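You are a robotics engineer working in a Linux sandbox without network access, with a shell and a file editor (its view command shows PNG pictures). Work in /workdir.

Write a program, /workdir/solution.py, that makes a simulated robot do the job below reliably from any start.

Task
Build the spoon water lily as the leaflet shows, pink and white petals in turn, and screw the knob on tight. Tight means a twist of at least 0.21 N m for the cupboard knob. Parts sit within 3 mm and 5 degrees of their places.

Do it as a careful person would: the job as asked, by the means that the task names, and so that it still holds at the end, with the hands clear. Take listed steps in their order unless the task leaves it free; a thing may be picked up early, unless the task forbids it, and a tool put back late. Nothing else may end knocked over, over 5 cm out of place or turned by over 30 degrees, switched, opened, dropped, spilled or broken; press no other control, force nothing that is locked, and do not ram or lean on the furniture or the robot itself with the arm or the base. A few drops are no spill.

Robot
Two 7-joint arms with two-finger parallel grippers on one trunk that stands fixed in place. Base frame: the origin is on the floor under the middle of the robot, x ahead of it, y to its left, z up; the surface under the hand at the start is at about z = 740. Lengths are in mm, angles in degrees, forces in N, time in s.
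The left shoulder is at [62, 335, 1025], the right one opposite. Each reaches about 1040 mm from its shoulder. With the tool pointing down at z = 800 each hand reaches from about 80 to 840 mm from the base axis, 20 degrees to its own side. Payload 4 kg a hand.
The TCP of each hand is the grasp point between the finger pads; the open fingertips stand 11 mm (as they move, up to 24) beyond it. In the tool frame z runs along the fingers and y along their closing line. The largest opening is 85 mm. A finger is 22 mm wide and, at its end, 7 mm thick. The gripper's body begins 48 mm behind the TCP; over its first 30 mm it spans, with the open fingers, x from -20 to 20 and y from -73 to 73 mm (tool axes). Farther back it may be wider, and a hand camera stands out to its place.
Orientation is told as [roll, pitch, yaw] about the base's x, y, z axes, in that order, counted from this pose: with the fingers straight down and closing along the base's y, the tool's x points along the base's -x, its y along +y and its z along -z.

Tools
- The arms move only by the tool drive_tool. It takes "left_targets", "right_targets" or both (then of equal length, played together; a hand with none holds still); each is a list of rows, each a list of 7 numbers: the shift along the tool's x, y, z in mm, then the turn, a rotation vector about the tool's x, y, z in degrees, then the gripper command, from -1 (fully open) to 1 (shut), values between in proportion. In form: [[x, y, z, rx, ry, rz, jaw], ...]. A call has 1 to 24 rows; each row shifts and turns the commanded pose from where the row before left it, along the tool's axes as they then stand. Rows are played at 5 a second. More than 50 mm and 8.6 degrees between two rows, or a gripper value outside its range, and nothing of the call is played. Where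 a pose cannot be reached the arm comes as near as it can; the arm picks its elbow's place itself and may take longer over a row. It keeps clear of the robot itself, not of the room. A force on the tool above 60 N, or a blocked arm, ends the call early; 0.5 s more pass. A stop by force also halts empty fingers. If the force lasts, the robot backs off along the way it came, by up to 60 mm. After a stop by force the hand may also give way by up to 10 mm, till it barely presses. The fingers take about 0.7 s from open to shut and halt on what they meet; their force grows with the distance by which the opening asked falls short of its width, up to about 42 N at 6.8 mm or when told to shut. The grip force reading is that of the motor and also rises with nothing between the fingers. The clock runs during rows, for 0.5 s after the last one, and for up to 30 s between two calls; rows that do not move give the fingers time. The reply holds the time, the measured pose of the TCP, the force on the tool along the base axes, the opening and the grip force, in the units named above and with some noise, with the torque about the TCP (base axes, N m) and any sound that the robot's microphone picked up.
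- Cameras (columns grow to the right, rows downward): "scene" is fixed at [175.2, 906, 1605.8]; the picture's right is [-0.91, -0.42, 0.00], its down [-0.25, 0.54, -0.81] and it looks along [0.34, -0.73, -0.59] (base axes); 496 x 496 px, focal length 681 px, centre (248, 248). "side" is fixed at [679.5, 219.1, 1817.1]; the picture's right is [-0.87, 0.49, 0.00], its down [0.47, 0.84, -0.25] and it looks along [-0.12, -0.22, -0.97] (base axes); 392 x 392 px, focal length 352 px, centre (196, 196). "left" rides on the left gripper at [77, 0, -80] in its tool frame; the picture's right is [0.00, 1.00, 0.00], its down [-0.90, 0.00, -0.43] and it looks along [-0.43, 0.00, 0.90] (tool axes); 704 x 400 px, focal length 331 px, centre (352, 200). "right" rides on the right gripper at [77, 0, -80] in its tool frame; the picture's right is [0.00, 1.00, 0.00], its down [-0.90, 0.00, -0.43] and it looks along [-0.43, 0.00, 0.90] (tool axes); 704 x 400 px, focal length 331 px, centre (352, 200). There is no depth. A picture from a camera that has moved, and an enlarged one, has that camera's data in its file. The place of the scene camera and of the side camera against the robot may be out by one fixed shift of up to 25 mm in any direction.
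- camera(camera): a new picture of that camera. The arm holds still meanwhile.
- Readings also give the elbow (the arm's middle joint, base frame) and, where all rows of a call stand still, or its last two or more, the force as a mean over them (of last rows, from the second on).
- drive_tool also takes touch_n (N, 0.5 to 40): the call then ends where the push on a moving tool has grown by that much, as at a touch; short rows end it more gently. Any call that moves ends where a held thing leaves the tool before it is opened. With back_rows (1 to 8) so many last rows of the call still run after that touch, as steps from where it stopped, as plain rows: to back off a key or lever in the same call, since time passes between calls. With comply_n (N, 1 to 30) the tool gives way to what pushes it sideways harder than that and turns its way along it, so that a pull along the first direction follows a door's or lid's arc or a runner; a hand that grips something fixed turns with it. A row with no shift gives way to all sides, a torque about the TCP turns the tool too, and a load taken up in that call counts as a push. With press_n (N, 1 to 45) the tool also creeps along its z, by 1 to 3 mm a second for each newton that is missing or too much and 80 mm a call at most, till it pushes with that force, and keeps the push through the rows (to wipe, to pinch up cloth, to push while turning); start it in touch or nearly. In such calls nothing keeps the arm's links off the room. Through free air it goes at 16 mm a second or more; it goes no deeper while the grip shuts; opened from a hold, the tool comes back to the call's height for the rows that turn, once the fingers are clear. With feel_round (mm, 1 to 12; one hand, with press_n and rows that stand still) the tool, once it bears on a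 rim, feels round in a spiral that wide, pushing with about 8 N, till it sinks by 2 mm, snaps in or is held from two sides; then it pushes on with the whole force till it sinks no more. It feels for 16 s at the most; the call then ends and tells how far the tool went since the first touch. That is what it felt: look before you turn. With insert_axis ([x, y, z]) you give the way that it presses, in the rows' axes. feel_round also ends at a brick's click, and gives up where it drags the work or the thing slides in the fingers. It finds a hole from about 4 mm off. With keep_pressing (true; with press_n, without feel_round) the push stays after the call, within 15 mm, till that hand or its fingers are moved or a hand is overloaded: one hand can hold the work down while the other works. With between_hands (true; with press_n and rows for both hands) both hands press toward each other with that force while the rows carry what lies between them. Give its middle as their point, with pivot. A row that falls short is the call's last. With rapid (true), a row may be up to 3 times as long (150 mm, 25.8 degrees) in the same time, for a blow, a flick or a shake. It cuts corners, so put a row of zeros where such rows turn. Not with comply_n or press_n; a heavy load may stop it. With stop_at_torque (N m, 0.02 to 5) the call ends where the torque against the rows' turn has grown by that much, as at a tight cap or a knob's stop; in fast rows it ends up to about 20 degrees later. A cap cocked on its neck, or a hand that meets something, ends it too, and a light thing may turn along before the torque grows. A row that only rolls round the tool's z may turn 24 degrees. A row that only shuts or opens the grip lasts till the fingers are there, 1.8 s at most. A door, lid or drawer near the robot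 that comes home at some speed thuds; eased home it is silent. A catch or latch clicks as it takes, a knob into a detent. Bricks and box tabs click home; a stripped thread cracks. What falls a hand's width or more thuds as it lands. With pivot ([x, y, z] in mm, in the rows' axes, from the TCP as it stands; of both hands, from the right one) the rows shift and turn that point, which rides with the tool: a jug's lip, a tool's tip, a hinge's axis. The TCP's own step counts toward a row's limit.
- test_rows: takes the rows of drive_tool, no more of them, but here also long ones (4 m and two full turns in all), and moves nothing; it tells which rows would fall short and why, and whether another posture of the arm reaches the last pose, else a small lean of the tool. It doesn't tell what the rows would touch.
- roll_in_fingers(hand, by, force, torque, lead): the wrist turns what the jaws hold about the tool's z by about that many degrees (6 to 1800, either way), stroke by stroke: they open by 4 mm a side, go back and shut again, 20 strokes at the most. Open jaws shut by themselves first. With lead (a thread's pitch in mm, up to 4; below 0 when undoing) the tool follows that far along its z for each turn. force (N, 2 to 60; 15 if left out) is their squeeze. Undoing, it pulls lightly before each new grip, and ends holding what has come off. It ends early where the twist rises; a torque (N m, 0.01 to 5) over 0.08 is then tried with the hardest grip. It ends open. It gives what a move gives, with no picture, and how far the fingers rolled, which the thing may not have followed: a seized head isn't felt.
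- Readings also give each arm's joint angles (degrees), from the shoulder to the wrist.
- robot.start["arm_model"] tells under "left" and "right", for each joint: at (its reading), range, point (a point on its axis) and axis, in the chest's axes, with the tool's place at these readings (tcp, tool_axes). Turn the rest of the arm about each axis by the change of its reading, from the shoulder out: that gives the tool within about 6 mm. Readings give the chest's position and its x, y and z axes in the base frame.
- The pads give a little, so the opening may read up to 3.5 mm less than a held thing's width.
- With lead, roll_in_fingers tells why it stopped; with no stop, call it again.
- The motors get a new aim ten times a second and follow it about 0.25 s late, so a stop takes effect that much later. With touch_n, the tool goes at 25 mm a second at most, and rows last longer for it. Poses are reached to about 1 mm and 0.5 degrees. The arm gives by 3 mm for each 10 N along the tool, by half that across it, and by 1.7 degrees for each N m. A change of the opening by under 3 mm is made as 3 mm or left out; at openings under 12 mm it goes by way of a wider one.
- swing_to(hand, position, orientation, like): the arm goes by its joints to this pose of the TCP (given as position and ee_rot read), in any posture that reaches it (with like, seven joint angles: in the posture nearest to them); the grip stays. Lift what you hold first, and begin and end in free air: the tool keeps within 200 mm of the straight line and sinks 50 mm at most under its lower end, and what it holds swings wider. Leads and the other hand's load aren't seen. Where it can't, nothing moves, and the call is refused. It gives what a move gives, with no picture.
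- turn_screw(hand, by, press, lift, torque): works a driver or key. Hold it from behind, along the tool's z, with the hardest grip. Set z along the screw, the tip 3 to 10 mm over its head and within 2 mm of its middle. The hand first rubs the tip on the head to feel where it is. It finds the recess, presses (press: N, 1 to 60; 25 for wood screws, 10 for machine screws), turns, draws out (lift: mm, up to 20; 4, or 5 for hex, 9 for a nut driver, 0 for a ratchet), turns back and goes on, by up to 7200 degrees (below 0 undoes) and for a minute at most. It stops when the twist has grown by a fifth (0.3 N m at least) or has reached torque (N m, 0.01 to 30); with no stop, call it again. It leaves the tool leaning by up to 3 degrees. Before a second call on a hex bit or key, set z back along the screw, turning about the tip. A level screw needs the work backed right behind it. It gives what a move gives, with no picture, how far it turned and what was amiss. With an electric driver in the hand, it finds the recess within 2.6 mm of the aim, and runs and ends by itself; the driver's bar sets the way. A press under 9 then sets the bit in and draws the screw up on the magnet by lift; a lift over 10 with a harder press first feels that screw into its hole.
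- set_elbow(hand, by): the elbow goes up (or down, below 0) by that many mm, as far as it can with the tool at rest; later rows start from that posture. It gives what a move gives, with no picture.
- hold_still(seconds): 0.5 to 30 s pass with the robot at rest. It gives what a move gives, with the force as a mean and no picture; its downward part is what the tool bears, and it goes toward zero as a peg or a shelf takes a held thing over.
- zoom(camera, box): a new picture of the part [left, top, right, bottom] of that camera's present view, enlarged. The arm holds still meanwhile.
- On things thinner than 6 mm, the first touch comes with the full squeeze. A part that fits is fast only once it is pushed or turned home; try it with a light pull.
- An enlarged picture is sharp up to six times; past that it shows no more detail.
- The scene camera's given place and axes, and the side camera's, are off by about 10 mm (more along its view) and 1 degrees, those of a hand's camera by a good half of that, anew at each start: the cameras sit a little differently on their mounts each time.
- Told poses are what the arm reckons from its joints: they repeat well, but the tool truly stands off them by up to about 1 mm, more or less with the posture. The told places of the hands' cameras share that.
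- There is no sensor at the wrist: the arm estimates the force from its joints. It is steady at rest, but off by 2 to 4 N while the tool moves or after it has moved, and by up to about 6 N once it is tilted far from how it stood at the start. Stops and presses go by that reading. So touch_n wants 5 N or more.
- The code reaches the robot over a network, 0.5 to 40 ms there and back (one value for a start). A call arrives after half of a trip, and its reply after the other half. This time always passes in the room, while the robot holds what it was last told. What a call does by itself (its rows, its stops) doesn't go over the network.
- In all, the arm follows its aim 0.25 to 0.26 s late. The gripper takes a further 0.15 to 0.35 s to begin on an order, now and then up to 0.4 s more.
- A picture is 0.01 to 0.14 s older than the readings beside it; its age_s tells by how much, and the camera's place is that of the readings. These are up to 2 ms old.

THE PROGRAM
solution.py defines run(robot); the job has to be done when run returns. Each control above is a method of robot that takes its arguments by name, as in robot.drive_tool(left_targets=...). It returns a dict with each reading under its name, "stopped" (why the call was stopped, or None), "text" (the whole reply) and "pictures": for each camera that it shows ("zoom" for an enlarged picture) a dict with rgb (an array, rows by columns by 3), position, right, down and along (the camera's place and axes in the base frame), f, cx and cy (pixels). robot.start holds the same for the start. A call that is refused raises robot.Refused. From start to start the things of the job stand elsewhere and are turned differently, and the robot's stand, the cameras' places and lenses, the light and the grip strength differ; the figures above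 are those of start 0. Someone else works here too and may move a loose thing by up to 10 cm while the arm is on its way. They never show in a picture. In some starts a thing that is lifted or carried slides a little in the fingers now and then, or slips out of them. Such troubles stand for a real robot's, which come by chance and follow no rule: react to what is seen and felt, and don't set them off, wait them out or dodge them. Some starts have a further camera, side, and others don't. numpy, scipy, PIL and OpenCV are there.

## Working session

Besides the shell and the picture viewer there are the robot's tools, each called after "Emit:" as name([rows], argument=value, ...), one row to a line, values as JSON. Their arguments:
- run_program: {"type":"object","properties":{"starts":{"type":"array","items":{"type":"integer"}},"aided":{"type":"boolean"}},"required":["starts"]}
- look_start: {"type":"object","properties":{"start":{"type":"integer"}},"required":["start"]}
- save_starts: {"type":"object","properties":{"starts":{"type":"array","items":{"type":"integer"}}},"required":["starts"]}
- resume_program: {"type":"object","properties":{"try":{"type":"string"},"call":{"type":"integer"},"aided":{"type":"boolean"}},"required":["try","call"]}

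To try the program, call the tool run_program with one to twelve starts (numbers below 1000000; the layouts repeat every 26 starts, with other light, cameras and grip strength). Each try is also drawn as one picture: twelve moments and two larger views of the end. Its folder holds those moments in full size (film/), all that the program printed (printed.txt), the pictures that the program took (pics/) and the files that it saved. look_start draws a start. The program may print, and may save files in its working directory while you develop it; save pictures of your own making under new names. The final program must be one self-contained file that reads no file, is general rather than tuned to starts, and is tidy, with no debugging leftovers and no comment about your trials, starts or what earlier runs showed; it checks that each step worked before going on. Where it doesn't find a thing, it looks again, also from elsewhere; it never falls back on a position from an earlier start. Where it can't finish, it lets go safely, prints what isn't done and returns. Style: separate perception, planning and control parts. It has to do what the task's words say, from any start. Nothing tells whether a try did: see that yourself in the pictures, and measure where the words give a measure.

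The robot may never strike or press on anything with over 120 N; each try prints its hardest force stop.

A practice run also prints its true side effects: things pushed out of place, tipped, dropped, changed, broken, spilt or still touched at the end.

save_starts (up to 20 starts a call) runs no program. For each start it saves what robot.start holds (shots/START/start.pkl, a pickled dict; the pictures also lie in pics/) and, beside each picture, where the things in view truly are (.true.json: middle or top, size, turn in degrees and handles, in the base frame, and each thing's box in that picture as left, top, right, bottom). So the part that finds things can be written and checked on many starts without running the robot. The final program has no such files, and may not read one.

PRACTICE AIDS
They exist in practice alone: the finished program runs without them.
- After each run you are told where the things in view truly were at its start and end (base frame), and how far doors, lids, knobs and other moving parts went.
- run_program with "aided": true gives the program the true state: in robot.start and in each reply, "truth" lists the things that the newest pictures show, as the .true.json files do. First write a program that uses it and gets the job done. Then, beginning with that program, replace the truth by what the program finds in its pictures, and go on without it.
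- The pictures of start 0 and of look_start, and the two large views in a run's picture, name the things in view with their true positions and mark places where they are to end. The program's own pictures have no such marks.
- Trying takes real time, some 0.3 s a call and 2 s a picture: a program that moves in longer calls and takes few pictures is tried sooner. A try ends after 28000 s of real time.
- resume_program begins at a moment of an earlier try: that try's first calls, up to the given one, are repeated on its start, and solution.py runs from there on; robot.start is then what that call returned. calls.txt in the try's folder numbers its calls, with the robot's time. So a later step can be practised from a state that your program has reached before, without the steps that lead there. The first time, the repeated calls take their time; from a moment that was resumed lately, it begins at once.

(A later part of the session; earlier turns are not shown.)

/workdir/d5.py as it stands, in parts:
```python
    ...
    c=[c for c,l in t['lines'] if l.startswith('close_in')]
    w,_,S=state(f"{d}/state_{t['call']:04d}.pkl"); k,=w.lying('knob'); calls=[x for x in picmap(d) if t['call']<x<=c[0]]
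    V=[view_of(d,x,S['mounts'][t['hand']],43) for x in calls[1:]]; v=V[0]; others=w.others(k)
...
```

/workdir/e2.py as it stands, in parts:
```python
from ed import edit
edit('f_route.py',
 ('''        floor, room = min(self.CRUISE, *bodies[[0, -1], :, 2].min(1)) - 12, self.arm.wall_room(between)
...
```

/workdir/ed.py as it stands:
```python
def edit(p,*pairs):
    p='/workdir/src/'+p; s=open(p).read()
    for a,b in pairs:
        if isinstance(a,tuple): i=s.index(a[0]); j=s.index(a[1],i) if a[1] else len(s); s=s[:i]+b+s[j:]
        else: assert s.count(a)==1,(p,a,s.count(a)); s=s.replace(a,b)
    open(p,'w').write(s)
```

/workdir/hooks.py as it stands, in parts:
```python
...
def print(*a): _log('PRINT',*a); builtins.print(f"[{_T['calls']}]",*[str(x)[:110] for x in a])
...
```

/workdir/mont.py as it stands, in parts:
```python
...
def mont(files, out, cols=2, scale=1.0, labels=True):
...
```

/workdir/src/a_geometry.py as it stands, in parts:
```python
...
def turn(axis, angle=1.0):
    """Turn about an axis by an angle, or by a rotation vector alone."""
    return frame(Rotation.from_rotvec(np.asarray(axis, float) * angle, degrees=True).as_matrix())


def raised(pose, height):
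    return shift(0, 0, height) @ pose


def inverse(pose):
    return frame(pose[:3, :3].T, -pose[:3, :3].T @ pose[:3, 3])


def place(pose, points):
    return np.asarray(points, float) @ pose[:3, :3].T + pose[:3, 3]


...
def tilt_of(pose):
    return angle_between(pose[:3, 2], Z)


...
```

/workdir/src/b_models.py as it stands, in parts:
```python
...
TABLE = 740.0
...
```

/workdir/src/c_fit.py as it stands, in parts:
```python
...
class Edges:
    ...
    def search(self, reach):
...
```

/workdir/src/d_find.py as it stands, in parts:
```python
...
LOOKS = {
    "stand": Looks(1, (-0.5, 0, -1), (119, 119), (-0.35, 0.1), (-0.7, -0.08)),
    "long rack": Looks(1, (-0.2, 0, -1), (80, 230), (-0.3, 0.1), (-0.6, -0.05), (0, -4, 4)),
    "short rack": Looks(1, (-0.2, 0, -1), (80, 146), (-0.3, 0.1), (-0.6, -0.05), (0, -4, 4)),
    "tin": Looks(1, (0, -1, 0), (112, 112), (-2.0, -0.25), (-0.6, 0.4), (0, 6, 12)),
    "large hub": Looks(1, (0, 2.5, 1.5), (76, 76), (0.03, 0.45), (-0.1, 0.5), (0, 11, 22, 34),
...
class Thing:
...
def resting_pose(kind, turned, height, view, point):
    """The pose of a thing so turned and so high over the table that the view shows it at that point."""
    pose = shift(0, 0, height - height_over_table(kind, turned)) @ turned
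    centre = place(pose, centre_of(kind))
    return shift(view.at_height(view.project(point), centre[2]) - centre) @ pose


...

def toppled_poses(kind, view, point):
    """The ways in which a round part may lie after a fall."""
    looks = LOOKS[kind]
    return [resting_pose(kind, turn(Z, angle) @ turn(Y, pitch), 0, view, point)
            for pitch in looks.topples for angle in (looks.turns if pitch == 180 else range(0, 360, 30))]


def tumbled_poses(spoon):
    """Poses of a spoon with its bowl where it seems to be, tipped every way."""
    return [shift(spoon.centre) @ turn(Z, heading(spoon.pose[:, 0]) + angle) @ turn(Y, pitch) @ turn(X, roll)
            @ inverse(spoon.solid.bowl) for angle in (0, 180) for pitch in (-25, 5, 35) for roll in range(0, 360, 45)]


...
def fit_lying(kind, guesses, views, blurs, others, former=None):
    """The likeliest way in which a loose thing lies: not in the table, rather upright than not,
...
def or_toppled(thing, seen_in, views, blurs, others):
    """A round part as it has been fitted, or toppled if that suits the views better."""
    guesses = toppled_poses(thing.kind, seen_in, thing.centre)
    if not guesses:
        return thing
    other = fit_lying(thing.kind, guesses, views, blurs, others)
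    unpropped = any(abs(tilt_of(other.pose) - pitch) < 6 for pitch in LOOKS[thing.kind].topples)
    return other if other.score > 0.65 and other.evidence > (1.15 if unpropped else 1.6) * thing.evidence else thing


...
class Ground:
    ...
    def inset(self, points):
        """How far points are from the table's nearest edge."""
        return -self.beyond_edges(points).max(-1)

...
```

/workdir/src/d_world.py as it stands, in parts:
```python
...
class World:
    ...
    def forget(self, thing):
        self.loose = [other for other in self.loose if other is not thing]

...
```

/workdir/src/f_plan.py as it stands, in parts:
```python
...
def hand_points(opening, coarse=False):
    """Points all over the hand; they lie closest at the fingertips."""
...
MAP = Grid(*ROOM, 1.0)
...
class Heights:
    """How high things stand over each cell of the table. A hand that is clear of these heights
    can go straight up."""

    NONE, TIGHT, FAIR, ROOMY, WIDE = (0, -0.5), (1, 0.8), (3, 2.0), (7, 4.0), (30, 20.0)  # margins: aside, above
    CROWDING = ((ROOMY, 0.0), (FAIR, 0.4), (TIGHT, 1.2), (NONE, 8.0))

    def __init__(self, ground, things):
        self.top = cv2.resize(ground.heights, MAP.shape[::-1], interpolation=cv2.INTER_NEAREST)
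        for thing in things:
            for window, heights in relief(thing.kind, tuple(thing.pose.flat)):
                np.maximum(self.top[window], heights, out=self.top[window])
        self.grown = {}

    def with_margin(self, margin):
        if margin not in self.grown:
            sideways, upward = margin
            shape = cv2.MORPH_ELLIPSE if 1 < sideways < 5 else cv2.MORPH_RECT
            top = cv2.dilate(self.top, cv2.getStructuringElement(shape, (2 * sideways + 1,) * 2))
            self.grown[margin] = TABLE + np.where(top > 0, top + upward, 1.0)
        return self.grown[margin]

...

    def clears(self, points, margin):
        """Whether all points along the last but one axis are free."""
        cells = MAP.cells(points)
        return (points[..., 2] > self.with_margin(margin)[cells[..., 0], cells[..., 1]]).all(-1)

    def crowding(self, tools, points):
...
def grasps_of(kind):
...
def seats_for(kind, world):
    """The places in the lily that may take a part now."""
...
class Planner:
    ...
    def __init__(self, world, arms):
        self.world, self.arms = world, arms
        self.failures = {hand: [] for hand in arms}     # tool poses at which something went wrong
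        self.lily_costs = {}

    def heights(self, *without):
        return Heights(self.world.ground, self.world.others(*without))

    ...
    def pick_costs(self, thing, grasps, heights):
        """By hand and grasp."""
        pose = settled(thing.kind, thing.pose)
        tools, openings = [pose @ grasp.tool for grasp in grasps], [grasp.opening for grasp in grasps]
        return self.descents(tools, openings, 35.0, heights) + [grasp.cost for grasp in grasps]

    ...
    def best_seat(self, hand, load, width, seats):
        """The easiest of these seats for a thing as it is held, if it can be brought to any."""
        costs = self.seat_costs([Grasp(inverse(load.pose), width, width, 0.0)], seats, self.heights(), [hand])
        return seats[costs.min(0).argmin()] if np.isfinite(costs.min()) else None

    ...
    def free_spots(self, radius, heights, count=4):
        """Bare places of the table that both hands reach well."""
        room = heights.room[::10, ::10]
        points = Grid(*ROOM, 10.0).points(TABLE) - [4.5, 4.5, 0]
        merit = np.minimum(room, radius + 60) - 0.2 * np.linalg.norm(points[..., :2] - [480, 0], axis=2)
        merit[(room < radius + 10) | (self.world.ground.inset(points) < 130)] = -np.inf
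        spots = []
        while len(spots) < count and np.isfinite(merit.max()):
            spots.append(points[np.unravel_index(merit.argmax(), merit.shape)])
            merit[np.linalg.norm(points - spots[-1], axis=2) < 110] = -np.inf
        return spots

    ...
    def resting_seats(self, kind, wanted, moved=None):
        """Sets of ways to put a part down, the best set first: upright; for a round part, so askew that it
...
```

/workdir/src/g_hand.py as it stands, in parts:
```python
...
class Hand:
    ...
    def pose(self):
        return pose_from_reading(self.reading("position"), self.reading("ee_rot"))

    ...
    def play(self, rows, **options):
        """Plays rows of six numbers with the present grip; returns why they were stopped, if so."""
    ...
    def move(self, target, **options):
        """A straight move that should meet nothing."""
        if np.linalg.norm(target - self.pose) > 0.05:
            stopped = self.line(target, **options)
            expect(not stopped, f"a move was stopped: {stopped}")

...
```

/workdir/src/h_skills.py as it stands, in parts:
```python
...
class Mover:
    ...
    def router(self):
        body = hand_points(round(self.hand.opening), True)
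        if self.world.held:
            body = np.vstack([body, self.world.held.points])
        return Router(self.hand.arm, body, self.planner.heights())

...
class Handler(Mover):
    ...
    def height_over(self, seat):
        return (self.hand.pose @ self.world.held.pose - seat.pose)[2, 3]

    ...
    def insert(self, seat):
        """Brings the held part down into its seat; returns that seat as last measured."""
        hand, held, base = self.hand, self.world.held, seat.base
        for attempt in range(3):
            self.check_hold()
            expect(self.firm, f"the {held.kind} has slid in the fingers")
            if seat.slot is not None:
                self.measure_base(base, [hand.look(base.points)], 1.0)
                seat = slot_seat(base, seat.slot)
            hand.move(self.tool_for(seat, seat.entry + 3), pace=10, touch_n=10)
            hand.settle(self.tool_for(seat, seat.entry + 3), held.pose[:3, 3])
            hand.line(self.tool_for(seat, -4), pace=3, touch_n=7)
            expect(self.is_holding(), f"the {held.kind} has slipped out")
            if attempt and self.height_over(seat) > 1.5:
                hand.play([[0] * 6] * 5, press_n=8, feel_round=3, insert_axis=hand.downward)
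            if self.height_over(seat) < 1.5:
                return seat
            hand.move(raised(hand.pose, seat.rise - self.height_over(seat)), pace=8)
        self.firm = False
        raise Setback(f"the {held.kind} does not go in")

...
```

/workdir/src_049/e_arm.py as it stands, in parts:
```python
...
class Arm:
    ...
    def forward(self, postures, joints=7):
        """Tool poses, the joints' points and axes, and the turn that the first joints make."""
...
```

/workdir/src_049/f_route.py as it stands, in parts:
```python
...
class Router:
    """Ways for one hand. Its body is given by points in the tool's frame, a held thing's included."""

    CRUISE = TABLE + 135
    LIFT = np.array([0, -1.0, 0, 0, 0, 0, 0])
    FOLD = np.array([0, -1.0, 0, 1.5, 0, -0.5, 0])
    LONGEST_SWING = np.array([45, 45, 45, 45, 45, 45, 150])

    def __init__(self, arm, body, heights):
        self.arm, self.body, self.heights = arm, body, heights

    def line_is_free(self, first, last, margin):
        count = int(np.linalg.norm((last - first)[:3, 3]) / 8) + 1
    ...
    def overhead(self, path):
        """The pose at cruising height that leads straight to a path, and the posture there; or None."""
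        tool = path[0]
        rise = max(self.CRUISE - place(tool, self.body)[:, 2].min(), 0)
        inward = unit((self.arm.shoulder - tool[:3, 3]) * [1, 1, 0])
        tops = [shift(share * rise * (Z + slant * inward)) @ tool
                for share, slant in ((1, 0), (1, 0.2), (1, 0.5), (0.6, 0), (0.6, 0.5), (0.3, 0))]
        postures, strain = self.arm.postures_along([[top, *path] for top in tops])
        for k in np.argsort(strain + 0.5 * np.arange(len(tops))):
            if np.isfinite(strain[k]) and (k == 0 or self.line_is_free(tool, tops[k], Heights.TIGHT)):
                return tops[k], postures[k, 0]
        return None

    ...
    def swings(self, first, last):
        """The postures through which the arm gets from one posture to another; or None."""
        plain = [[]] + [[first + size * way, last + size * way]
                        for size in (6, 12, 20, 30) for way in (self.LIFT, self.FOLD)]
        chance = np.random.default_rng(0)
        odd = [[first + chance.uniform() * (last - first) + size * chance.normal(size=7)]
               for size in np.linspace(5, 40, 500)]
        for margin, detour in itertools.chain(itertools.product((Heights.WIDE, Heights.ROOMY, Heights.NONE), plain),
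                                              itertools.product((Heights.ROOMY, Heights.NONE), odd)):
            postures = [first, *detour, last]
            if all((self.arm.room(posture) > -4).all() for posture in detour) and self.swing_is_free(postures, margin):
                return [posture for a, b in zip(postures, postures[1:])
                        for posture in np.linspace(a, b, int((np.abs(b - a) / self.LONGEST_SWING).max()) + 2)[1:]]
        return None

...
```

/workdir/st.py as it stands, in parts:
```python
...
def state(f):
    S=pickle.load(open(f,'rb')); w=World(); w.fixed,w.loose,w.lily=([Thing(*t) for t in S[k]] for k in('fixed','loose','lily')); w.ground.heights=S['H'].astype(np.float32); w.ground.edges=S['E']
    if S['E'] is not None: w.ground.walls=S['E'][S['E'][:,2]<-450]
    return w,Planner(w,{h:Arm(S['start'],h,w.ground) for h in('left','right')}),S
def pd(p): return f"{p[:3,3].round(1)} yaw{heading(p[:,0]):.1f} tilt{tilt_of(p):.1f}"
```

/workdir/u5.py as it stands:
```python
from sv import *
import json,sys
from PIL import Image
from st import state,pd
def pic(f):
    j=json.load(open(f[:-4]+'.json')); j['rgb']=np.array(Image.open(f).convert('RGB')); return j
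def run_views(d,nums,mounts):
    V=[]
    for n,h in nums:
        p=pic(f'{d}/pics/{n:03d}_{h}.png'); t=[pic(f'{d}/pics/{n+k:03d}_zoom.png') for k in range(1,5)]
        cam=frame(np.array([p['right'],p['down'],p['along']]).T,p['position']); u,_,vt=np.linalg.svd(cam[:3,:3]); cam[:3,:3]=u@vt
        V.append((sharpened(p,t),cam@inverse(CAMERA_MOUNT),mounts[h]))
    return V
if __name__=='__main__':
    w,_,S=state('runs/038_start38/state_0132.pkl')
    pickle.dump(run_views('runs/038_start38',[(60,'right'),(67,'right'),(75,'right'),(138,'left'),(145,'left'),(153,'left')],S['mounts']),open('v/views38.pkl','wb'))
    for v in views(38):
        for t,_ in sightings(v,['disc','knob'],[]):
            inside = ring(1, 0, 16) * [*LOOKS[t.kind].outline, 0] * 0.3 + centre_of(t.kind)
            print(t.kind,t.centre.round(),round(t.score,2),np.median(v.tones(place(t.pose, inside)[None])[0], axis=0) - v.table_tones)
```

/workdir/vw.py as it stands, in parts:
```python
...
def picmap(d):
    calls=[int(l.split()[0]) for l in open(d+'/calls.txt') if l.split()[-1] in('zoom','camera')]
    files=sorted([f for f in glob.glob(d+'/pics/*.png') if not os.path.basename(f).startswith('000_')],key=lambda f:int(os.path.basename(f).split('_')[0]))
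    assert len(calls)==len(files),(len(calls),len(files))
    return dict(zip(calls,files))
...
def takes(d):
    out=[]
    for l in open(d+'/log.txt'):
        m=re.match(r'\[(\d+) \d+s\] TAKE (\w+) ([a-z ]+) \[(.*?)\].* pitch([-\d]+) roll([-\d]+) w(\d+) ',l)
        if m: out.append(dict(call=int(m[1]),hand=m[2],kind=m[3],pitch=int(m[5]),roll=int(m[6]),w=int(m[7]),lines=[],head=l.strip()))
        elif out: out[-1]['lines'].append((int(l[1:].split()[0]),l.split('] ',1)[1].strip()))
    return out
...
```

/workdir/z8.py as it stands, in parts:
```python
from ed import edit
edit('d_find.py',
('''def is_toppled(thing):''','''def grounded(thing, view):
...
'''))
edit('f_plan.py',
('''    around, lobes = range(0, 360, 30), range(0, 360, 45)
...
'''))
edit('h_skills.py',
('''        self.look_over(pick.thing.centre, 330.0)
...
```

```bash
cd /workdir; cat > ed1.py <<'E'
from ed import edit
edit('d_find.py',(('def toppled_poses','def tumbled_poses'),'''def toppled_poses(kind, pitch, view, point):
    """The ways in which a round part may lie at this pitch after a fall."""
    return [resting_pose(kind, turn(Z, angle) @ turn(Y, pitch), 0, view, point)
            for angle in (LOOKS[kind].turns if pitch == 180 else range(0, 360, 30))]


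'''),(('    guesses = toppled_poses(thing.kind, seen_in','    return other if other.score > 0.65'),'''    pitches = LOOKS[thing.kind].topples
    other = max((fit_lying(thing.kind, toppled_poses(thing.kind, pitch, seen_in, thing.centre), views, blurs, others)
                 for pitch in pitches), key=lambda other: other.score, default=thing)
    unpropped = any(abs(tilt_of(other.pose) - pitch) < 6 for pitch in pitches)
'''))
E
cat ed.py; PYTHONPATH=/workdir python ed1.py; grep -n -A12 'def toppled_poses\|def or_toppled' src/d_find.py; cat > d6.py <<'E'
from vw import *
n=0; H=[]
for d in sorted(glob.glob('runs/04[39]_*')+glob.glob('runs/05[13]_*')):
    for t in takes(d):
        L=t['lines']; mb=[i for i,(c,l) in enumerate(L) if l.startswith('check_hold')]
        ins=[l for c,l in L if l.startswith('insert')]
        if ins: n+=1; H.append((t['kind'],float(re.search(r'd=\[(.*?)\]',ins[0])[1].split()[2])))
        st=[i for i,(c,l) in enumerate(L) if "{'touch_n': 7} stopped: stopped" in l and i+1<len(L) and not L[i+1][1].startswith('insert') and i>3]
        if st:
            print(d[5:],t['kind'],t['pitch'])
            for c,l in L[max(st[0]-2,0):st[0]+9]: print('    ',c,l[:150])
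print(n)
for k in set(k for k,_ in H): print(k,np.percentile([h for a,h in H if a==k],[0,5,50,95,100]))
E
python d6.py | cut -c1-170 | head -120
```

```text
def edit(p,*pairs):
    p='/workdir/src/'+p; s=open(p).read()
    for a,b in pairs:
        if isinstance(a,tuple): i=s.index(a[0]); j=s.index(a[1],i) if a[1] else len(s); s=s[:i]+b+s[j:]
        else: assert s.count(a)==1,(p,a,s.count(a)); s=s.replace(a,b)
    open(p,'w').write(s)
159:def toppled_poses(kind, pitch, view, point):
160-    """The ways in which a round part may lie at this pitch after a fall."""
161-    return [resting_pose(kind, turn(Z, angle) @ turn(Y, pitch), 0, view, point)
162-            for angle in (LOOKS[kind].turns if pitch == 180 else range(0, 360, 30))]
163-
164-
165-def tumbled_poses(spoon):
166-    """Poses of a spoon with its bowl where it seems to be, tipped every way."""
167-    return [shift(spoon.centre) @ turn(Z, heading(spoon.pose[:, 0]) + angle) @ turn(Y, pitch) @ turn(X, roll)
168-            @ inverse(spoon.solid.bowl) for angle in (0, 180) for pitch in (-25, 5, 35) for roll in range(0, 360, 45)]
169-
170-
171-def has_colour(kind, view, pose, outline):
--
219:def or_toppled(thing, seen_in, views, blurs, others):
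220-    """A round part as it has been fitted, or toppled if that suits the views better."""
221-    pitches = LOOKS[thing.kind].topples
222-    other = max((fit_lying(thing.kind, toppled_poses(thing.kind, pitch, seen_in, thing.centre), views, blurs, others)
223-                 for pitch in pitches), key=lambda other: other.score, default=thing)
224-    unpropped = any(abs(tilt_of(other.pose) - pitch) < 6 for pitch in pitches)
225-    return other if other.score > 0.65 and other.evidence > (1.15 if unpropped else 1.6) * thing.evidence else thing
226-
227-
228-def refit_lying(thing, seen_in, views, blurs, others):
229-    """The same for a thing that one view has shown at about its place."""
230-    guesses = lying_poses(thing.kind, seen_in, thing.centre, heading(thing.pose[:, 0]))
231-    seen = fit_lying(thing.kind, guesses + [thing.pose], views, blurs, others, thing if len(views) == 1 else None)
043_start57 pink spoon 5
     471 check_hold d=[ 0.19  0.03 -0.12] r=[ 0.2 -0.4  0. ] score 0.78 n160
     473 measure_base d=[-0.15  0.21 -0.16] r=[-0.  -0.   0.1] score 0.82 n137
     475 call drive_tool {'touch_n': 7} stopped: stopped in row 5 (left hand): touch {} [637.1, -10.5, 827.0] [-1.7, 0.0, -0.7] 9.9 [0.05, -0.28, 0.09]
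     478 check_hold d=[-0.02  0.02  0.01] r=[ 0.   0.1 -0. ] score 0.79 n160
     480 measure_base d=[ 0.17 -0.37 -0.09] r=[ 0. -0.  0.] score 0.82 n140
     485 insert slot 3 lean 5 d=[-0.47  0.78 -0.67] r=[ 0.   0.3 -0.2] F=[-2.8 -0.7  4.5]
     488 let_go [645.7  -8.2 768.9] yaw-165.0 tilt0.3
     490 confirm d=[ 0.13  0.86 -0.53] r=[-0.1  0.1 -0.1] score 0.80 n200
043_start66 pink spoon 5
     729 check_hold d=[-0.04  0.53  0.51] r=[ 1.1  1.4 -0.1] score 0.76 n156
     731 measure_base d=[ 0.31 -0.17  0.02] r=[ 0.  0. -0.] score 0.69 n33
     736 call drive_tool {'touch_n': 7} stopped: stopped in row 5 (left hand): touch {} [567.7, -190.7, 828.8] [0.8, -0.2, 0.8] 10.1 [0.14, 0.03, -0.08]
     739 check_hold d=[-0.79  0.03  0.72] r=[0.3 1.2 0.1] score 0.77 n155
     741 measure_base d=[-0.16  0.05  0.  ] r=[0.  0.  0.1] score 0.71 n32
     747 insert slot 4 lean 3 d=[0.23 0.14 0.1 ] r=[0.  0.4 0.2] F=[-1.2  0.2  4.9]
     750 let_go [ 581.  -190.7  768.6] yaw178.4 tilt0.4
     752 confirm d=[ 0.03 -0.03  0.9 ] r=[-0.1  1.4  0. ] score 0.80 n201
043_start68 teaspoon -5
     840 check_hold d=[-0.    0.02 -0.06] r=[ 0. -0. -0.] score 0.73 n28
     842 measure_base d=[-0.4  -0.2   0.03] r=[0.  0.  0.3] score 0.77 n228
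     848 call drive_tool {'touch_n': 7} stopped: stopped in row 4 (right hand): touch {} [630.7, -157.4, 858.2] [-0.4, -2.3, 0.7] 8.0 [0.26, -0.12, 0.08]
     851 check_hold d=[-0.18 -0.04  0.19] r=[-0.6  0.4 -0.2] score 0.73 n28
     853 measure_base d=[-0.73  1.26  0.21] r=[-0.   0.   0.5] score 0.72 n229
     860 insert slot 2 lean 5 d=[-1.27  0.09 -0.78] r=[-0.1  0.2  0.2] F=[-1.5 -2.4  4.2]
     863 let_go [ 634.4 -156.9  801.3] yaw-169.7 tilt0.2
     865 confirm d=[-1.78  0.1  -0.54] r=[-0.5  1.8  0.2] score 0.76 n58
043_start69 pink spoon 5
     298 check_hold d=[-0.32  0.04  0.3 ] r=[ 0.1  0.4 -0. ] score 0.77 n41
     300 measure_base d=[ 0.09 -0.19 -0.4 ] r=[-0.   0.   0.1] score 0.83 n466
     307 call drive_tool {'touch_n': 7} stopped: stopped in row 5 (right hand): touch {} [662.2, 57.8, 827.5] [0.6, 0.8, 0.7] 9.9 [-0.19, 0.17, -0.07]
     310 check_hold d=[-1.12  0.07 -0.03] r=[-0.1  0.5 -0.1] score 0.77 n45
     312 measure_base d=[ 0.16  0.2  -0.08] r=[-0.  0. -0.] score 0.83 n457
     319 call drive_tool {'touch_n': 7} stopped: stopped in row 8 (right hand): touch {} [661.1, 56.5, 811.4] [0.5, 0.3, 1.3] 9.9 [-0.02, -0.08, 0.07]
     319 insert slot 2 lean 4 d=[ 0.15  0.4  -0.43] r=[ 0.3  0.1 -0.4] F=[0.5 0.3 1.3]
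     322 let_go [669.4  61.4 768.4] yaw-150.7 tilt0.3
     324 confirm d=[-0.82  0.77  0.96] r=[ 0.4  2.6 -0.8] score 0.81 n96
049_start57 knob 0
     1464 check_hold d=[ 0.11  0.28 -0.76] r=[0.8 0.8 0.2] score 0.70 n66
     1469 check_hold d=[-0.72  0.02  1.65] r=[-0.1 -0.3 -0.2] score 0.57 n104
     1476 call drive_tool {'touch_n': 7} stopped: stopped in row 4 (right hand): touch {} [606.5, 0.5, 885.5] [0.2, 0.1, 0.2] 31.3 [0.01, 0.1, -0.07]
     1479 check_hold d=[ 0.04 -0.08  0.07] r=[-0.5 -0.2  0.1] score 0.55 n98
     1481 call drive_tool {'touch_n': 7} stopped: stopped in row 3 (right hand): touch {} [606.4, 0.3, 885.3] [-0.8, -0.5, -0.4] 31.3 [0.14, 0.11, -0.04]
     1482 call drive_tool {'press_n': 8, 'feel_round': 3} stopped: None {'the right tool went since the first touch': [0.0, 1.0, 0.3]} [605.1, 0.6, 882.6] [-5.9
     1485 check_hold d=[ 0.13 -0.07 -0.44] r=[ 0.4  0.7 -0.4] score 0.56 n104
     1487 call drive_tool {'touch_n': 7} stopped: stopped in row 3 (right hand): touch {} [606.2, 0.5, 885.5] [-0.4, -0.3, 0.8] 31.3 [0.0, -0.02, 0.04]
     1488 call drive_tool {'press_n': 8, 'feel_round': 3} stopped: stopped in row 5 (right hand): it sank and bears again, or is held from two sides {'the right
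     1488 insert slot None lean 1 d=[-1.38 -0.39  1.18] r=[ 0.4 -0.7 -0.2] F=[ 3.2  4.3 -1. ]
     1489 call roll_in_fingers {} stopped: None {'fingers rolled': 720.0, 'strokes': 5} [604.1, -0.5, 881.3] [0.7, 0.7, 1.2] 45.5 [0.15, 0.04, -0.05]
049_start65 knob 0
     1429 check_hold d=[-0.17 -0.24  0.51] r=[-0.6 -0.4 -0.6] score 0.61 n72
     1433 check_hold d=[-0.32  0.05  0.22] r=[0.4 0.5 0.6] score 0.61 n72
     1436 call drive_tool {'touch_n': 7} stopped: stopped in row 4 (right hand): touch {} [644.8, 10.5, 886.0] [0.5, -0.3, -0.4] 31.2 [0.02, 0.15, 0.25]
     1439 check_hold d=[ 0.1   0.02 -0.13] r=[0.2 0.  0.1] score 0.61 n72
     1446 call drive_tool {'touch_n': 7} stopped: stopped in row 3 (right hand): touch {} [644.5, 10.2, 886.4] [0.3, 0.7, 0.1] 31.2 [-0.06, 0.22, 0.1]
     1447 call drive_tool {'press_n': 8, 'feel_round': 3} stopped: stopped in row 5 (right hand): it sank and bears again, or is held from two sides {'the right
     1447 insert slot None lean 1 d=[-1.25  0.01  0.67] r=[-0.2 -0.4 -0. ] F=[-1.1 -0.3 -0.4]
     1448 call roll_in_fingers {} stopped: None {'fingers rolled': 720.0, 'strokes': 5} [643.3, 10.9, 880.6] [0.6, -1.2, -0.8] 46.8 [0.13, 0.1, 0.17]
     1453 call roll_in_fingers {} stopped: None {'fingers rolled': 720.0, 'strokes': 5} [644.6, 11.5, 879.1] [-0.6, -1.0, -0.9] 46.8 [0.2, 0.05, 0.06]
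     1458 call roll_in_fingers {} stopped: None {'fingers rolled': 720.0, 'strokes': 5} [643.3, 10.3, 876.3] [-0.3, 0.3, 0.2] 46.8 [0.03, 0.04, 0.06]
     1463 call roll_in_fingers {} stopped: the twist at the wrist rose to the torque asked for {'fingers rolled': 27.0, 'strokes': 2} [643.5, 10.1, 875.4] [0.2,
049_start75 pink spoon 5
     437 check_hold d=[ 0.31  0.04 -0.12] r=[ 0.2 -0.6  0.2] score 0.77 n161
     439 measure_base d=[ 0.01  0.19 -0.14] r=[-0.  -0.   0.1] score 0.80 n110
     445 call drive_tool {'touch_n': 7} stopped: stopped in row 4 (left hand): touch {} [350.7, 66.6, 827.6] [-0.8, 0.3, 0.5] 10.0 [-0.15, -0.05, 0.11]
     448 check_hold d=[0.11 0.01 0.  ] r=[ 0.  -0.1  0. ] score 0.77 n161
     450 measure_base d=[ 0.11 -0.13 -0.05] r=[-0.  0. -0.] score 0.80 n109
     456 call drive_tool {'touch_n': 7} stopped: stopped in row 4 (left hand): touch {} [350.6, 66.7, 827.5] [-0.8, -1.3, -0.4] 10.0 [0.11, -0.08, 0.02]
     457 call drive_tool {'press_n': 8, 'feel_round': 3} stopped: stopped in row 5 (left hand): it sank and bears again, or is held from two sides {'the left t
     457 insert slot 4 lean 6 d=[ 1.98 -1.84 -1.37] r=[ 0.6 -0.1 -1.1] F=[-0.4  0.6  2.3]
     460 let_go [357.7  68.7 767.7] yaw179.0 tilt0.6
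     462 confirm d=[ 1.73 -2.08 -0.24] r=[ 0.2  0.3 -2.1] score 0.80 n198
049_start75 knob 0
     1276 check_hold d=[-0.28  0.11  0.57] r=[0.1 0.2 0.1] score 0.60 n71
     1280 check_hold d=[-0.12 -0.16 -0.  ] r=[-0.5  0.2 -0.1] score 0.63 n108
     1287 call drive_tool {'touch_n': 7} stopped: stopped in row 2 (left hand): touch {} [390.3, 66.0, 885.0] [-3.3, 0.1, -0.6] 31.2 [-0.13, -0.34, -0.09]
     1290 check_hold d=[ 0.02 -0.02  0.08] r=[-0.1 -0.1 -0. ] score 0.64 n102
     1296 call drive_tool {'touch_n': 7} stopped: stopped in row 4 (left hand): touch {} [388.7, 66.5, 882.3] [-4.2, -0.3, 1.9] 31.2 [-0.02, -0.25, -0.04]
     1296 insert slot None lean 1 d=[-1.65  0.28  0.75] r=[ 0.1  0.1 -0. ] F=[-4.2 -0.3  1.9]
     1297 call roll_in_fingers {} stopped: None {'fingers rolled': 720.0, 'strokes': 5} [389.2, 66.5, 880.7] [-1.3, -0.9, -0.4] 46.0 [0.12, -0.07, 0.02]
     1302 call roll_in_fingers {} stopped: None {'fingers rolled': 720.0, 'strokes': 5} [390.4, 66.3, 879.3] [-1.1, -1.3, -0.8] 46.0 [0.09, -0.09, -0.07]
     1307 call roll_in_fingers {} stopped: None {'fingers rolled': 720.0, 'strokes': 5} [390.2, 66.3, 877.2] [-1.7, -2.2, -0.1] 46.0 [0.19, -0.15, -0.02]
     1312 call roll_in_fingers {} stopped: the twist at the wrist rose to the torque asked for {'fingers rolled': 17.0, 'strokes': 2} [389.2, 67.0, 876.3] [-2.1
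     1338 tighten 0.299 d=[-0.59  0.1   0.11] r=[ 0.1 -0.1 40.2]
051_start141 pink spoon 5
     757 check_hold d=[-0.06 -0.18  0.15] r=[-0.4  0.1 -0.1] score 0.81 n165
     759 measure_base d=[0.35 0.1  0.06] r=[-0. -0.  0.] score 0.56 n63
     762 call drive_tool {'touch_n': 7} stopped: stopped in row 4 (left hand): touch {} [711.3, 74.6, 827.0] [2.2, 2.2, 1.5] 9.9 [-0.28, 0.21, -0.01]
     765 check_hold d=[-0.05  0.06  0.05] r=[ 0.1  0.1 -0. ] score 0.81 n164
     767 measure_base d=[ 0.09 -0.08  0.07] r=[-0.  -0.  -0.7] score 0.57 n62
     774 call drive_tool {'touch_n': 7} stopped: stopped in row 4 (left hand): touch {} [711.3, 74.9, 827.1] [2.1, 3.0, -0.2] 9.9 [-0.39, 0.26, 0.0]
     775 call drive_tool {'press_n': 8, 'feel_round': 3} stopped: stopped in row 5 (left hand): it sank and bears again, or is held from two sides {'the left t
     775 insert slot 2 lean 5 d=[ 0.64 -2.55 -0.84] r=[-0.2  0.4 -0.9] F=[1.0, 1.6, 2.2]
     778 let_go [717.   68.6 768.6] yaw109.8 tilt0.4
     780 confirm d=[ 0.96 -2.22 -0.43] r=[ 0.7 -0.1 -2.5] score 0.80 n199
051_start142 knob 0
     1160 check_hold d=[ 0.32 -0.18  0.02] r=[-0.4 -1.  -0.8] score 0.74 n68
     1164 check_hold d=[ 0.05 -0.06  0.02] r=[-0.2 -0.4 -0.2] score 0.66 n68
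     1168 call drive_tool {'touch_n': 7} stopped: stopped in row 3 (right hand): touch {} [602.1, -192.5, 885.7] [-0.7, 0.8, 2.5] 31.2 [0.0, -0.04, 0.06]
     1171 check_hold d=[-0.03  0.01  0.  ] r=[0.1 0.2 0.1] score 0.67 n68
     1178 call drive_tool {'touch_n': 7} stopped: stopped in row 3 (right hand): touch {} [601.0, -193.5, 883.1] [-3.1, -1.8, 1.5] 31.2 [-0.22, -0.23, 0.22]
     1178 insert slot None lean 1 d=[-1.05 -1.17  1.  ] r=[-0.1  0.   0.3] F=[-3.1, -1.8, 1.5]
     1179 call roll_in_fingers {} stopped: None {'fingers rolled': 720.0, 'strokes': 5} [600.4, -193.0, 882.1] [1.4, -2.9, 1.2] 45.6 [0.51, 0.34, 0.11]
     1184 call roll_in_fingers {} stopped: None {'fingers rolled': 720.0, 'strokes': 5} [601.5, -193.2, 879.1] [-1.0, 1.5, 1.0] 45.6 [-0.19, -0.26, 0.13]
     1189 call roll_in_fingers {} stopped: None {'fingers rolled': 720.0, 'strokes': 5} [600.9, -193.2, 877.2] [1.2, -1.6, 2.1] 45.6 [0.2, 0.1, 0.22]
     1194 call roll_in_fingers {} stopped: the twist at the wrist rose to the torque asked for {'fingers rolled': 11.0, 'strokes': 2} [601.1, -193.4, 877.3] [-0
     1221 tighten 0.285 d=[ 0.01 -0.5  -0.3 ] r=[ 0.1 -0.2 42.1]
051_start146 pink spoon 10
     496 check_hold d=[-2.25 -0.02  2.42] r=[-0.2  3.6 -0.1] score 0.78 n48
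     498 measure_base d=[-0.01 -0.09 -0.38] r=[ 0. -0. -0.] score 0.83 n261
     501 call drive_tool {'touch_n': 7} stopped: stopped in row 4 (left hand): touch {} [611.9, -154.5, 830.1] [-0.5, -1.0, -0.1] 10.0 [0.06, -0.02, -0.08]
     504 check_hold d=[ 1.71 -0.2  -1.66] r=[-0.4 -2.7  0.2] score 0.78 n46
     506 measure_base d=[ 0.21 -0.16 -0.23] r=[-0.  0.  0.] score 0.83 n261
     513 insert slot 4 lean 12 d=[-0.39  0.24  0.13] r=[ 0.3 -0.   0.4] F=[-1.5, -1.1, 4.5]
     516 let_go [ 624.8 -154.3  769.6] yaw-178.9 tilt0.2
     518 confirm d=[-1.07  0.05  1.4 ] r=[0.2 3.  0.4] score 0.79 n80
051_start148 knob 0
     1208 check_hold d=[ 0.18  0.19 -0.02] r=[ 0.7 -0.7 -0.2] score 0.59 n104
     1214 check_hold d=[-0.6  -0.21 -0.25] r=[-1.8  3.1  0.4] score 0.61 n97
     1221 call drive_tool {'touch_n': 7} stopped: stopped in row 4 (right hand): touch {} [552.1, 47.0, 886.7] [0.8, 0.3, -1.8] 31.1 [-0.22, 0.18, -0.09]
```

```bash
cd /workdir; cat > ed1.py <<'E'
from ed import edit
edit('h_skills.py',(('            if attempt and self.height_over(seat) > 1.5:','            hand.move(raised(hand.pose, seat.rise - self'),'''            entered = self.height_over(seat) < seat.entry - 4      # drawn out now, it could take its base along
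            if (attempt or entered) and self.height_over(seat) > 1.5:
                hand.play([[0] * 6] * 5, press_n=8, feel_round=3, insert_axis=hand.downward)
            if self.height_over(seat) < max(seat.entry - 4, 1.5):
                return seat
'''))
E
PYTHONPATH=/workdir python ed1.py; cat hm.py | head -20; python - <<'E'
from vw import *
d='runs/053_start156'; w,P,S=state(d+'/state_0755.pkl')
for t in w.things: print(t.kind,pd(t.pose))
pm=picmap(d); c=[x for x in pm if 736<x<756]; print(c)
mont([pm[c[0]],pm[c[5]],pm[724] if 724 in pm else pm[c[1]]]+glob.glob(d+'/fit_0732*'),'v/m.png',2,1.0)
E
```

```text
from st import *
import glob,sys
ims=[]
for d in sys.argv[1:]:
    f=d if d.endswith('.pkl') else sorted(glob.glob(d+'/state_*.pkl'))[-1]
    w,P,S=state(f); H=P.heights().top
    im=cv2.applyColorMap(np.clip(np.sqrt(H/250)*255,0,255).astype(np.uint8),cv2.COLORMAP_TURBO)
    im[w.ground.inset(MAP.points(0))<0]//=2
    im=cv2.resize(im[::-1,::-1][:, 200:1700].copy(),None,fx=.5,fy=.5,interpolation=cv2.INTER_AREA)
    cv2.putText(im,f[5:],(4,14),0,.5,(255,255,255),1); ims.append(im)
while len(ims)%2: ims.append(ims[0]*0)
cv2.imwrite('v/hm.jpg',np.vstack([np.hstack(ims[i:i+2]) for i in range(0,len(ims),2)]))
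leaflet [ 770.4 -105.   739.3] yaw1.3 tilt0.0
small hub [ 478.6 -406.5  740.8] yaw69.0 tilt0.0
teaspoon [ 506.3 -300.4  741.3] yaw13.2 tilt28.6
disc [ 805.6 -508.4  741.2] yaw0.1 tilt0.0
long rack [640.  147.9 741.6] yaw8.0 tilt0.0
teaspoon [ 720.1 -266.1  742.3] yaw-86.4 tilt1.9
teaspoon [ 579.7 -548.5  744.1] yaw-0.4 tilt29.4
teaspoon [ 754.2 -412.2  743.6] yaw-156.9 tilt1.3
teaspoon [ 846.5 -440.8  740.7] yaw50.0 tilt27.4
short rack [ 689.  -359.   741.7] yaw-179.2 tilt0.0
teaspoon [ 734.4 -375.   742. ] yaw11.5 tilt29.4
knob [462.6  30.1 740. ] yaw41.9 tilt0.0
stand [ 654.8 -134.1  741.6] yaw-1.4 tilt0.1
tin [ 654.8 -134.1  763.6] yaw-0.6 tilt0.0
large hub [ 654.8 -134.1  765.6] yaw-149.6 tilt0.1
pink spoon [ 680.6 -119.2  769.7] yaw30.3 tilt1.3
white spoon [ 625.5 -127.   769.8] yaw165.6 tilt1.1
pink spoon [ 639.6 -108.   769.5] yaw120.2 tilt0.3
white spoon [ 647.3 -161.8  769.8] yaw-104.6 tilt2.3
pink spoon [ 628.3 -149.8  770.2] yaw-149.2 tilt1.3
white spoon [ 683.8 -141.8  768.9] yaw-14.7 tilt0.3
pink spoon [ 670.6 -159.5  769.6] yaw-59.5 tilt1.2
[743, 744, 745, 746, 747, 751, 752, 753, 754, 755]
```

View /workdir/v/m.png

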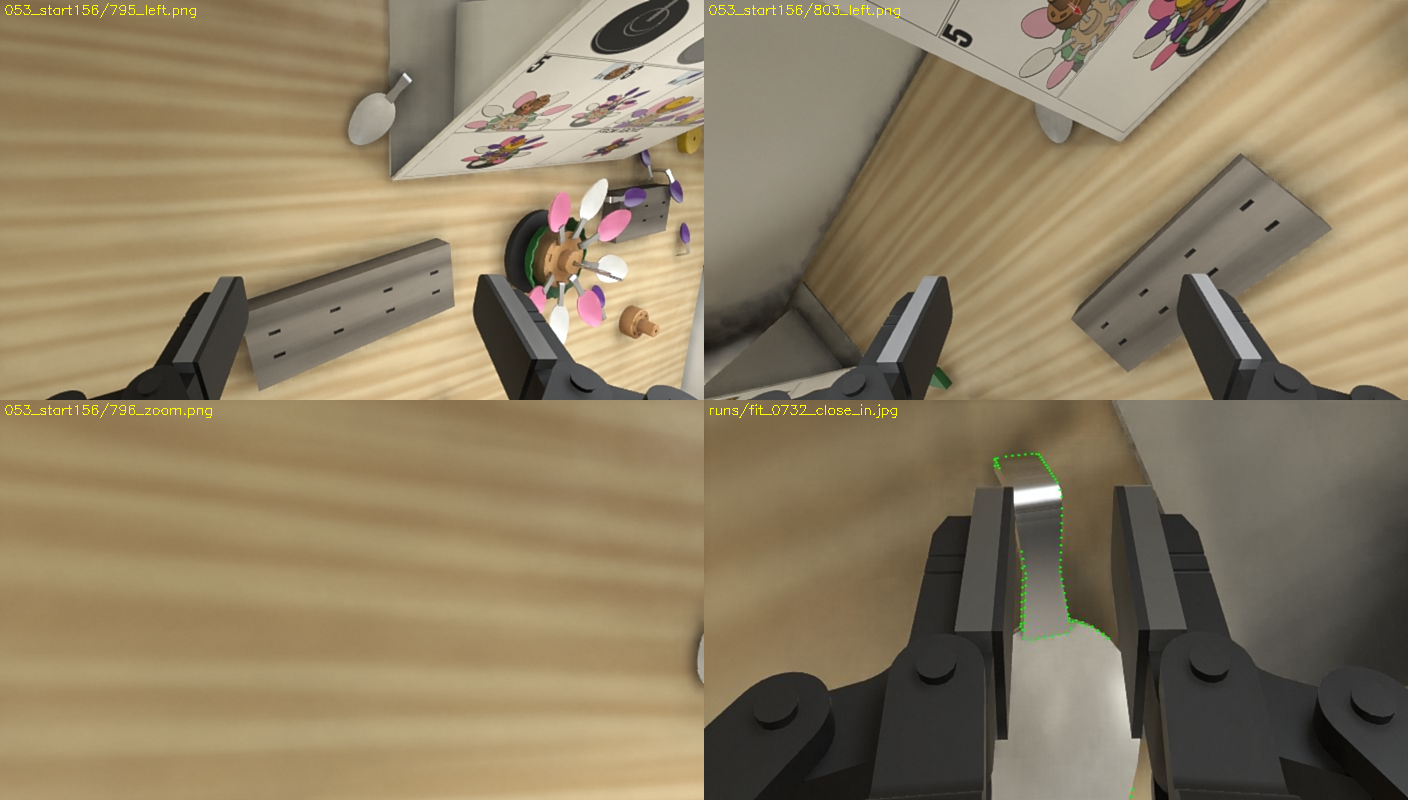

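```bash
cd /workdir; cp -r src src_053; cat > ed1.py <<'E'
from ed import edit
edit('f_route.py',('''    CRUISE = TABLE + 135
''','''    CRUISE, CARRY = TABLE + 135, TABLE + 65
'''),('''    def __init__(self, arm, body, heights):
        self.arm, self.body, self.heights = arm, body, heights
''','''    def __init__(self, arm, body, heights, laden):
        self.arm, self.body, self.heights, self.laden = arm, body, heights, laden

    def rise_from(self, tool):
        """The way up to cruising height. A load is carried lower where nothing high is near, not to fall far."""
        points = place(tool, self.body)
        needed = np.clip(self.heights.under(points, Heights.AMPLE), self.CARRY, self.CRUISE)
        return max(((needed if self.laden else self.CRUISE) - points[:, 2]).max(), 0)
'''),('''        tool = path[0]
        rise = max(self.CRUISE - place(tool, self.body)[:, 2].min(), 0)
''','''        tool, rise = path[0], self.rise_from(path[0])
'''),('''        plain = [[]] + [[first + size * way, last + size * way]
                        for size in (6, 12, 20, 30) for way in (self.LIFT, self.FOLD)]
''','''        plain = [[]] + [[first + share * (last - first) + size * way for share in shares]
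                        for size in (3, 6, 9, 12, 20, 30) for shares in ([0.5], [0], [1], [0, 1])
                        for way in (self.LIFT, self.FOLD)]
'''))
edit('f_plan.py',('''    NONE, TIGHT, FAIR, ROOMY, WIDE = (0, -0.5), (1, 0.8), (3, 2.0), (7, 4.0), (30, 20.0)  # margins: aside, above
''','''    # margins: aside, and above
    NONE, TIGHT, FAIR, ROOMY, WIDE, AMPLE = (0, -0.5), (1, 0.8), (3, 2.0), (7, 4.0), (30, 20.0), (70, 30.0)
'''),('''    def clears(self, points, margin):
        """Whether all points along the last but one axis are free."""
        cells = MAP.cells(points)
        return (points[..., 2] > self.with_margin(margin)[cells[..., 0], cells[..., 1]]).all(-1)
''','''    def under(self, points, margin):
        cells = MAP.cells(points)
        return self.with_margin(margin)[cells[..., 0], cells[..., 1]]

    def clears(self, points, margin):
        """Whether all points along the last but one axis are free."""
        return (points[..., 2] > self.under(points, margin)).all(-1)
'''),('''        """Bare places of the table that both hands reach well."""''','''        """Bare places of the table, away from its edges, that both hands reach well."""'''),
('''        merit = np.minimum(room, radius + 60) - 0.2 * np.linalg.norm(points[..., :2] - [480, 0], axis=2)
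        merit[(room < radius + 10) | (self.world.ground.inset(points) < 130)] = -np.inf
''','''        inset = self.world.ground.inset(points)
        merit = (np.minimum(room, radius + 60) - 0.2 * np.linalg.norm(points[..., :2] - [480, 0], axis=2)
                 + 0.5 * np.minimum(inset, 220))
        merit[(room < radius + 10) | (inset < 130)] = -np.inf
'''))
edit('h_skills.py',('return Router(self.hand.arm, body, self.planner.heights())','return Router(self.hand.arm, body, self.planner.heights(), bool(self.world.held))'))
E
PYTHONPATH=/workdir python ed1.py; cat > d7.py <<'E'
# heights flown with a load, offline
from vw import *
R=[]
for d in sorted(glob.glob('runs/053_start15[2-9]')):
  for t in takes(d)[::2]:
    w,P,S=state(f"{d}/state_{t['call']:04d}.pkl"); p=np.array(re.search(r'\[([-\d. ]+)\] yaw',t['head'])[1].split(),float)
    th=[x for x in w.loose if np.linalg.norm(x.pose[:3,3]-p)<1]
    if not th or 'DRAG' in t['head']: continue
    th=th[0]; G=grasps_of(th.kind); c=P.pick_costs(th,G,P.heights(th))[list(P.arms).index(t['hand'])]; g=G[c.argmin()]
    w.forget(th); held=Thing(th.kind,inverse(g.tool)); arm=P.arms[t['hand']]
    if 'direct' in t['head']: seat=P.best_seat(t['hand'],held,g.width,seats_for(th.kind,w))
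    else: seat=P.best_seat(t['hand'],held,g.width,next(P.resting_seats(th.kind,[])))
    if not seat: continue
    out=[]
    for laden in(False,True):
        t0=time.time(); r=Router(arm,np.vstack([hand_points(round(g.width),True),held.points]),P.heights(),laden)
        a=r.overhead([raised(th.pose@g.tool,35)]); T=seat.pose@g.tool; b=r.overhead([raised(T,seat.rise),T])
        ps=a and b and r.swings(a[1],b[1])
        if not ps: out+=[np.nan]*4; continue
        Q=np.vstack([np.linspace(x,y,int(np.abs(y-x)[:6].max())+2) for x,y in zip([a[1]]+ps,ps)]); z=np.array([place(x,held.points)[:,2].min() for x in arm.forward(Q)[0]])-TABLE
        out+=[z.mean(),z.max(),len(ps),time.time()-t0]
    R.append(out)
    if np.isnan(out).any() or out[5]>out[1]+15: print(d[-3:],t['head'][:90],np.array(out))
R=np.array(R); print(len(R),np.nanmean(R,0),np.nanmax(R,0))
E
time python d7.py
```

```text
152 [392 560s] TAKE left white spoon [513.3 233.3 740.3] yaw-114.0 tilt22.5 pitch5 roll-0 w10  [143.   154.05   2.     0.06 107.64 169.44   3.     0.07]
152 [808 1121s] TAKE right small hub [ 879.4 -341.3  740. ] yaw-14.7 tilt0.0 pitch-25 roll-18  [250.44 302.36   4.     0.2  214.58 348.11   3.     0.26]
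152 [899 1260s] TAKE right teaspoon [ 387.  -112.6  740.8] yaw45.0 tilt27.9 pitch-0 roll-0 w8  [142.86 153.89   2.     0.05 118.36 170.21   4.     0.06]
153 [142 224s] TAKE left tin [ 487.9 -168.1  740. ] yaw0.0 tilt0.0 pitch21 roll26 w4 lean33 di [134.68 134.99   1.     0.05 116.15 152.05   2.     0.05]
153 [328 520s] TAKE left white spoon [437.5 195.1 740.2] yaw11.2 tilt21.9 pitch5 roll-0 w10 le [131.97 135.03   1.     0.04 115.55 157.25   2.     0.05]
153 [412 626s] TAKE left white spoon [442.5 420.2 740.4] yaw-125.4 tilt22.3 pitch5 roll-0 w10  [132.02 135.15   1.     0.04 110.09 158.76   3.     0.05]
154 [545 795s] TAKE left pink spoon [445.  198.9 740.5] yaw-80.7 tilt23.1 pitch5 roll-0 w10 le [139.5  148.56   2.     0.05 107.63 169.55   3.     0.07]
154 [862 1230s] TAKE right teaspoon [372.2 -86.4 740.8] yaw-8.3 tilt29.6 pitch-0 roll-0 w8 lea [135.14 141.78   2.     0.05 112.7  170.32   4.     0.08]
154 [956 1359s] TAKE left teaspoon [504.8  24.1 740.6] yaw-134.7 tilt28.4 pitch-0 roll-0 w8 le [140.26 150.25   2.     0.06 139.33 170.15   4.     0.09]
155 [105 162s] TAKE left tin [ 379.  -109.8  740. ] yaw3.2 tilt0.0 pitch28 roll19 w4 lean33 di [132.8  134.92   1.     0.04 121.52 163.75   3.     0.05]
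155 [836 1188s] TAKE left teaspoon [330.2 -46.7 740.8] yaw10.4 tilt29.9 pitch5 roll-0 w8 lean3 [141.5  151.66   2.     0.04 118.53 168.57   3.     0.05]
155 [1097 1550s] TAKE right teaspoon [ 543.8 -256.2  741.1] yaw70.6 tilt32.6 pitch-0 roll-0 w8 [136.32 143.77   2.     0.05 108.45 167.1    3.     0.06]
155 [1595 2205s] TAKE left knob [400.    0.7 740. ] yaw-1.4 tilt0.0 pitch-0 roll-0 w31 lean0 d [137.25 138.46   1.     0.04 125.11 167.79   4.     0.06]
156 [642 954s] TAKE right pink spoon [ 408.5 -120.1  740.8] yaw45.0 tilt23.4 pitch5 roll-0 w10 [141.36 151.19   2.     0.05 117.46 168.16   3.     0.06]
157 [379 580s] TAKE right pink spoon [316.9 -19.5 740.4] yaw0.7 tilt23.6 pitch5 roll-0 w10 lea [138.78 147.3    2.     0.05 107.99 169.15   2.     0.06]
157 [710 1028s] TAKE right white spoon [430.4 -33.8 740.2] yaw89.9 tilt21.8 pitch5 roll-0 w10  [139.5  148.7    2.     0.05 110.87 168.41   3.     0.06]
157 [982 1423s] TAKE right teaspoon [ 323.9 -373.4  740.6] yaw71.1 tilt28.9 pitch-0 roll-0 w8  [134.79 140.58   2.     0.05  97.24 168.59   3.     0.06]
158 [364 515s] TAKE right pink spoon [426.4 -20.4 740.2] yaw-0.4 tilt22.9 pitch5 roll-0 w10 le [142.82 154.06   2.     0.05 112.94 169.74   2.     0.05]
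158 [458 643s] TAKE left pink spoon [321.7 399.6 741. ] yaw-62.7 tilt24.3 pitch5 roll-0 w10 le [127.51 135.     2.     0.04 100.86 171.31   3.     0.06]
158 [549 770s] TAKE left pink spoon [497.9 115.6 740.7] yaw-148.8 tilt23.3 pitch15 roll-0 w10  [139.94 143.38   2.     0.05 118.7  171.59   3.     0.06]
158 [995 1263s] TAKE left white spoon [811.7 249.4 740.7] yaw60.3 tilt22.7 pitch-50 roll-0 w10 [137.81 139.49   2.     0.04 128.91 169.41   3.     0.06]
159 [107 158s] TAKE left tin [ 450.4 -272.1  740. ] yaw-2.1 tilt0.0 pitch21 roll26 w4 lean33 d [133.61 135.     2.     0.04 114.97 151.34   3.     0.05]
159 [758 1092s] TAKE right teaspoon [ 569.8 -113.9  740.2] yaw-99.1 tilt28.1 pitch5 roll-0 w8  [137.16 144.6    2.     0.05 140.73 191.78   4.     0.11]
159 [843 1196s] TAKE right teaspoon [ 842.8 -536.8  740.3] yaw-175.0 tilt27.8 pitch-0 roll-0 w [132.24 135.11   2.     0.04 163.32 189.22   4.     0.07]
96 [141.09 150.22   1.76   0.06 113.92 147.08   2.36   0.06] [250.44 312.66   4.     0.23 214.58 348.11   4.     0.26]
real	0m51.791s
user	0m51.456s
sys	0m0.623s
```

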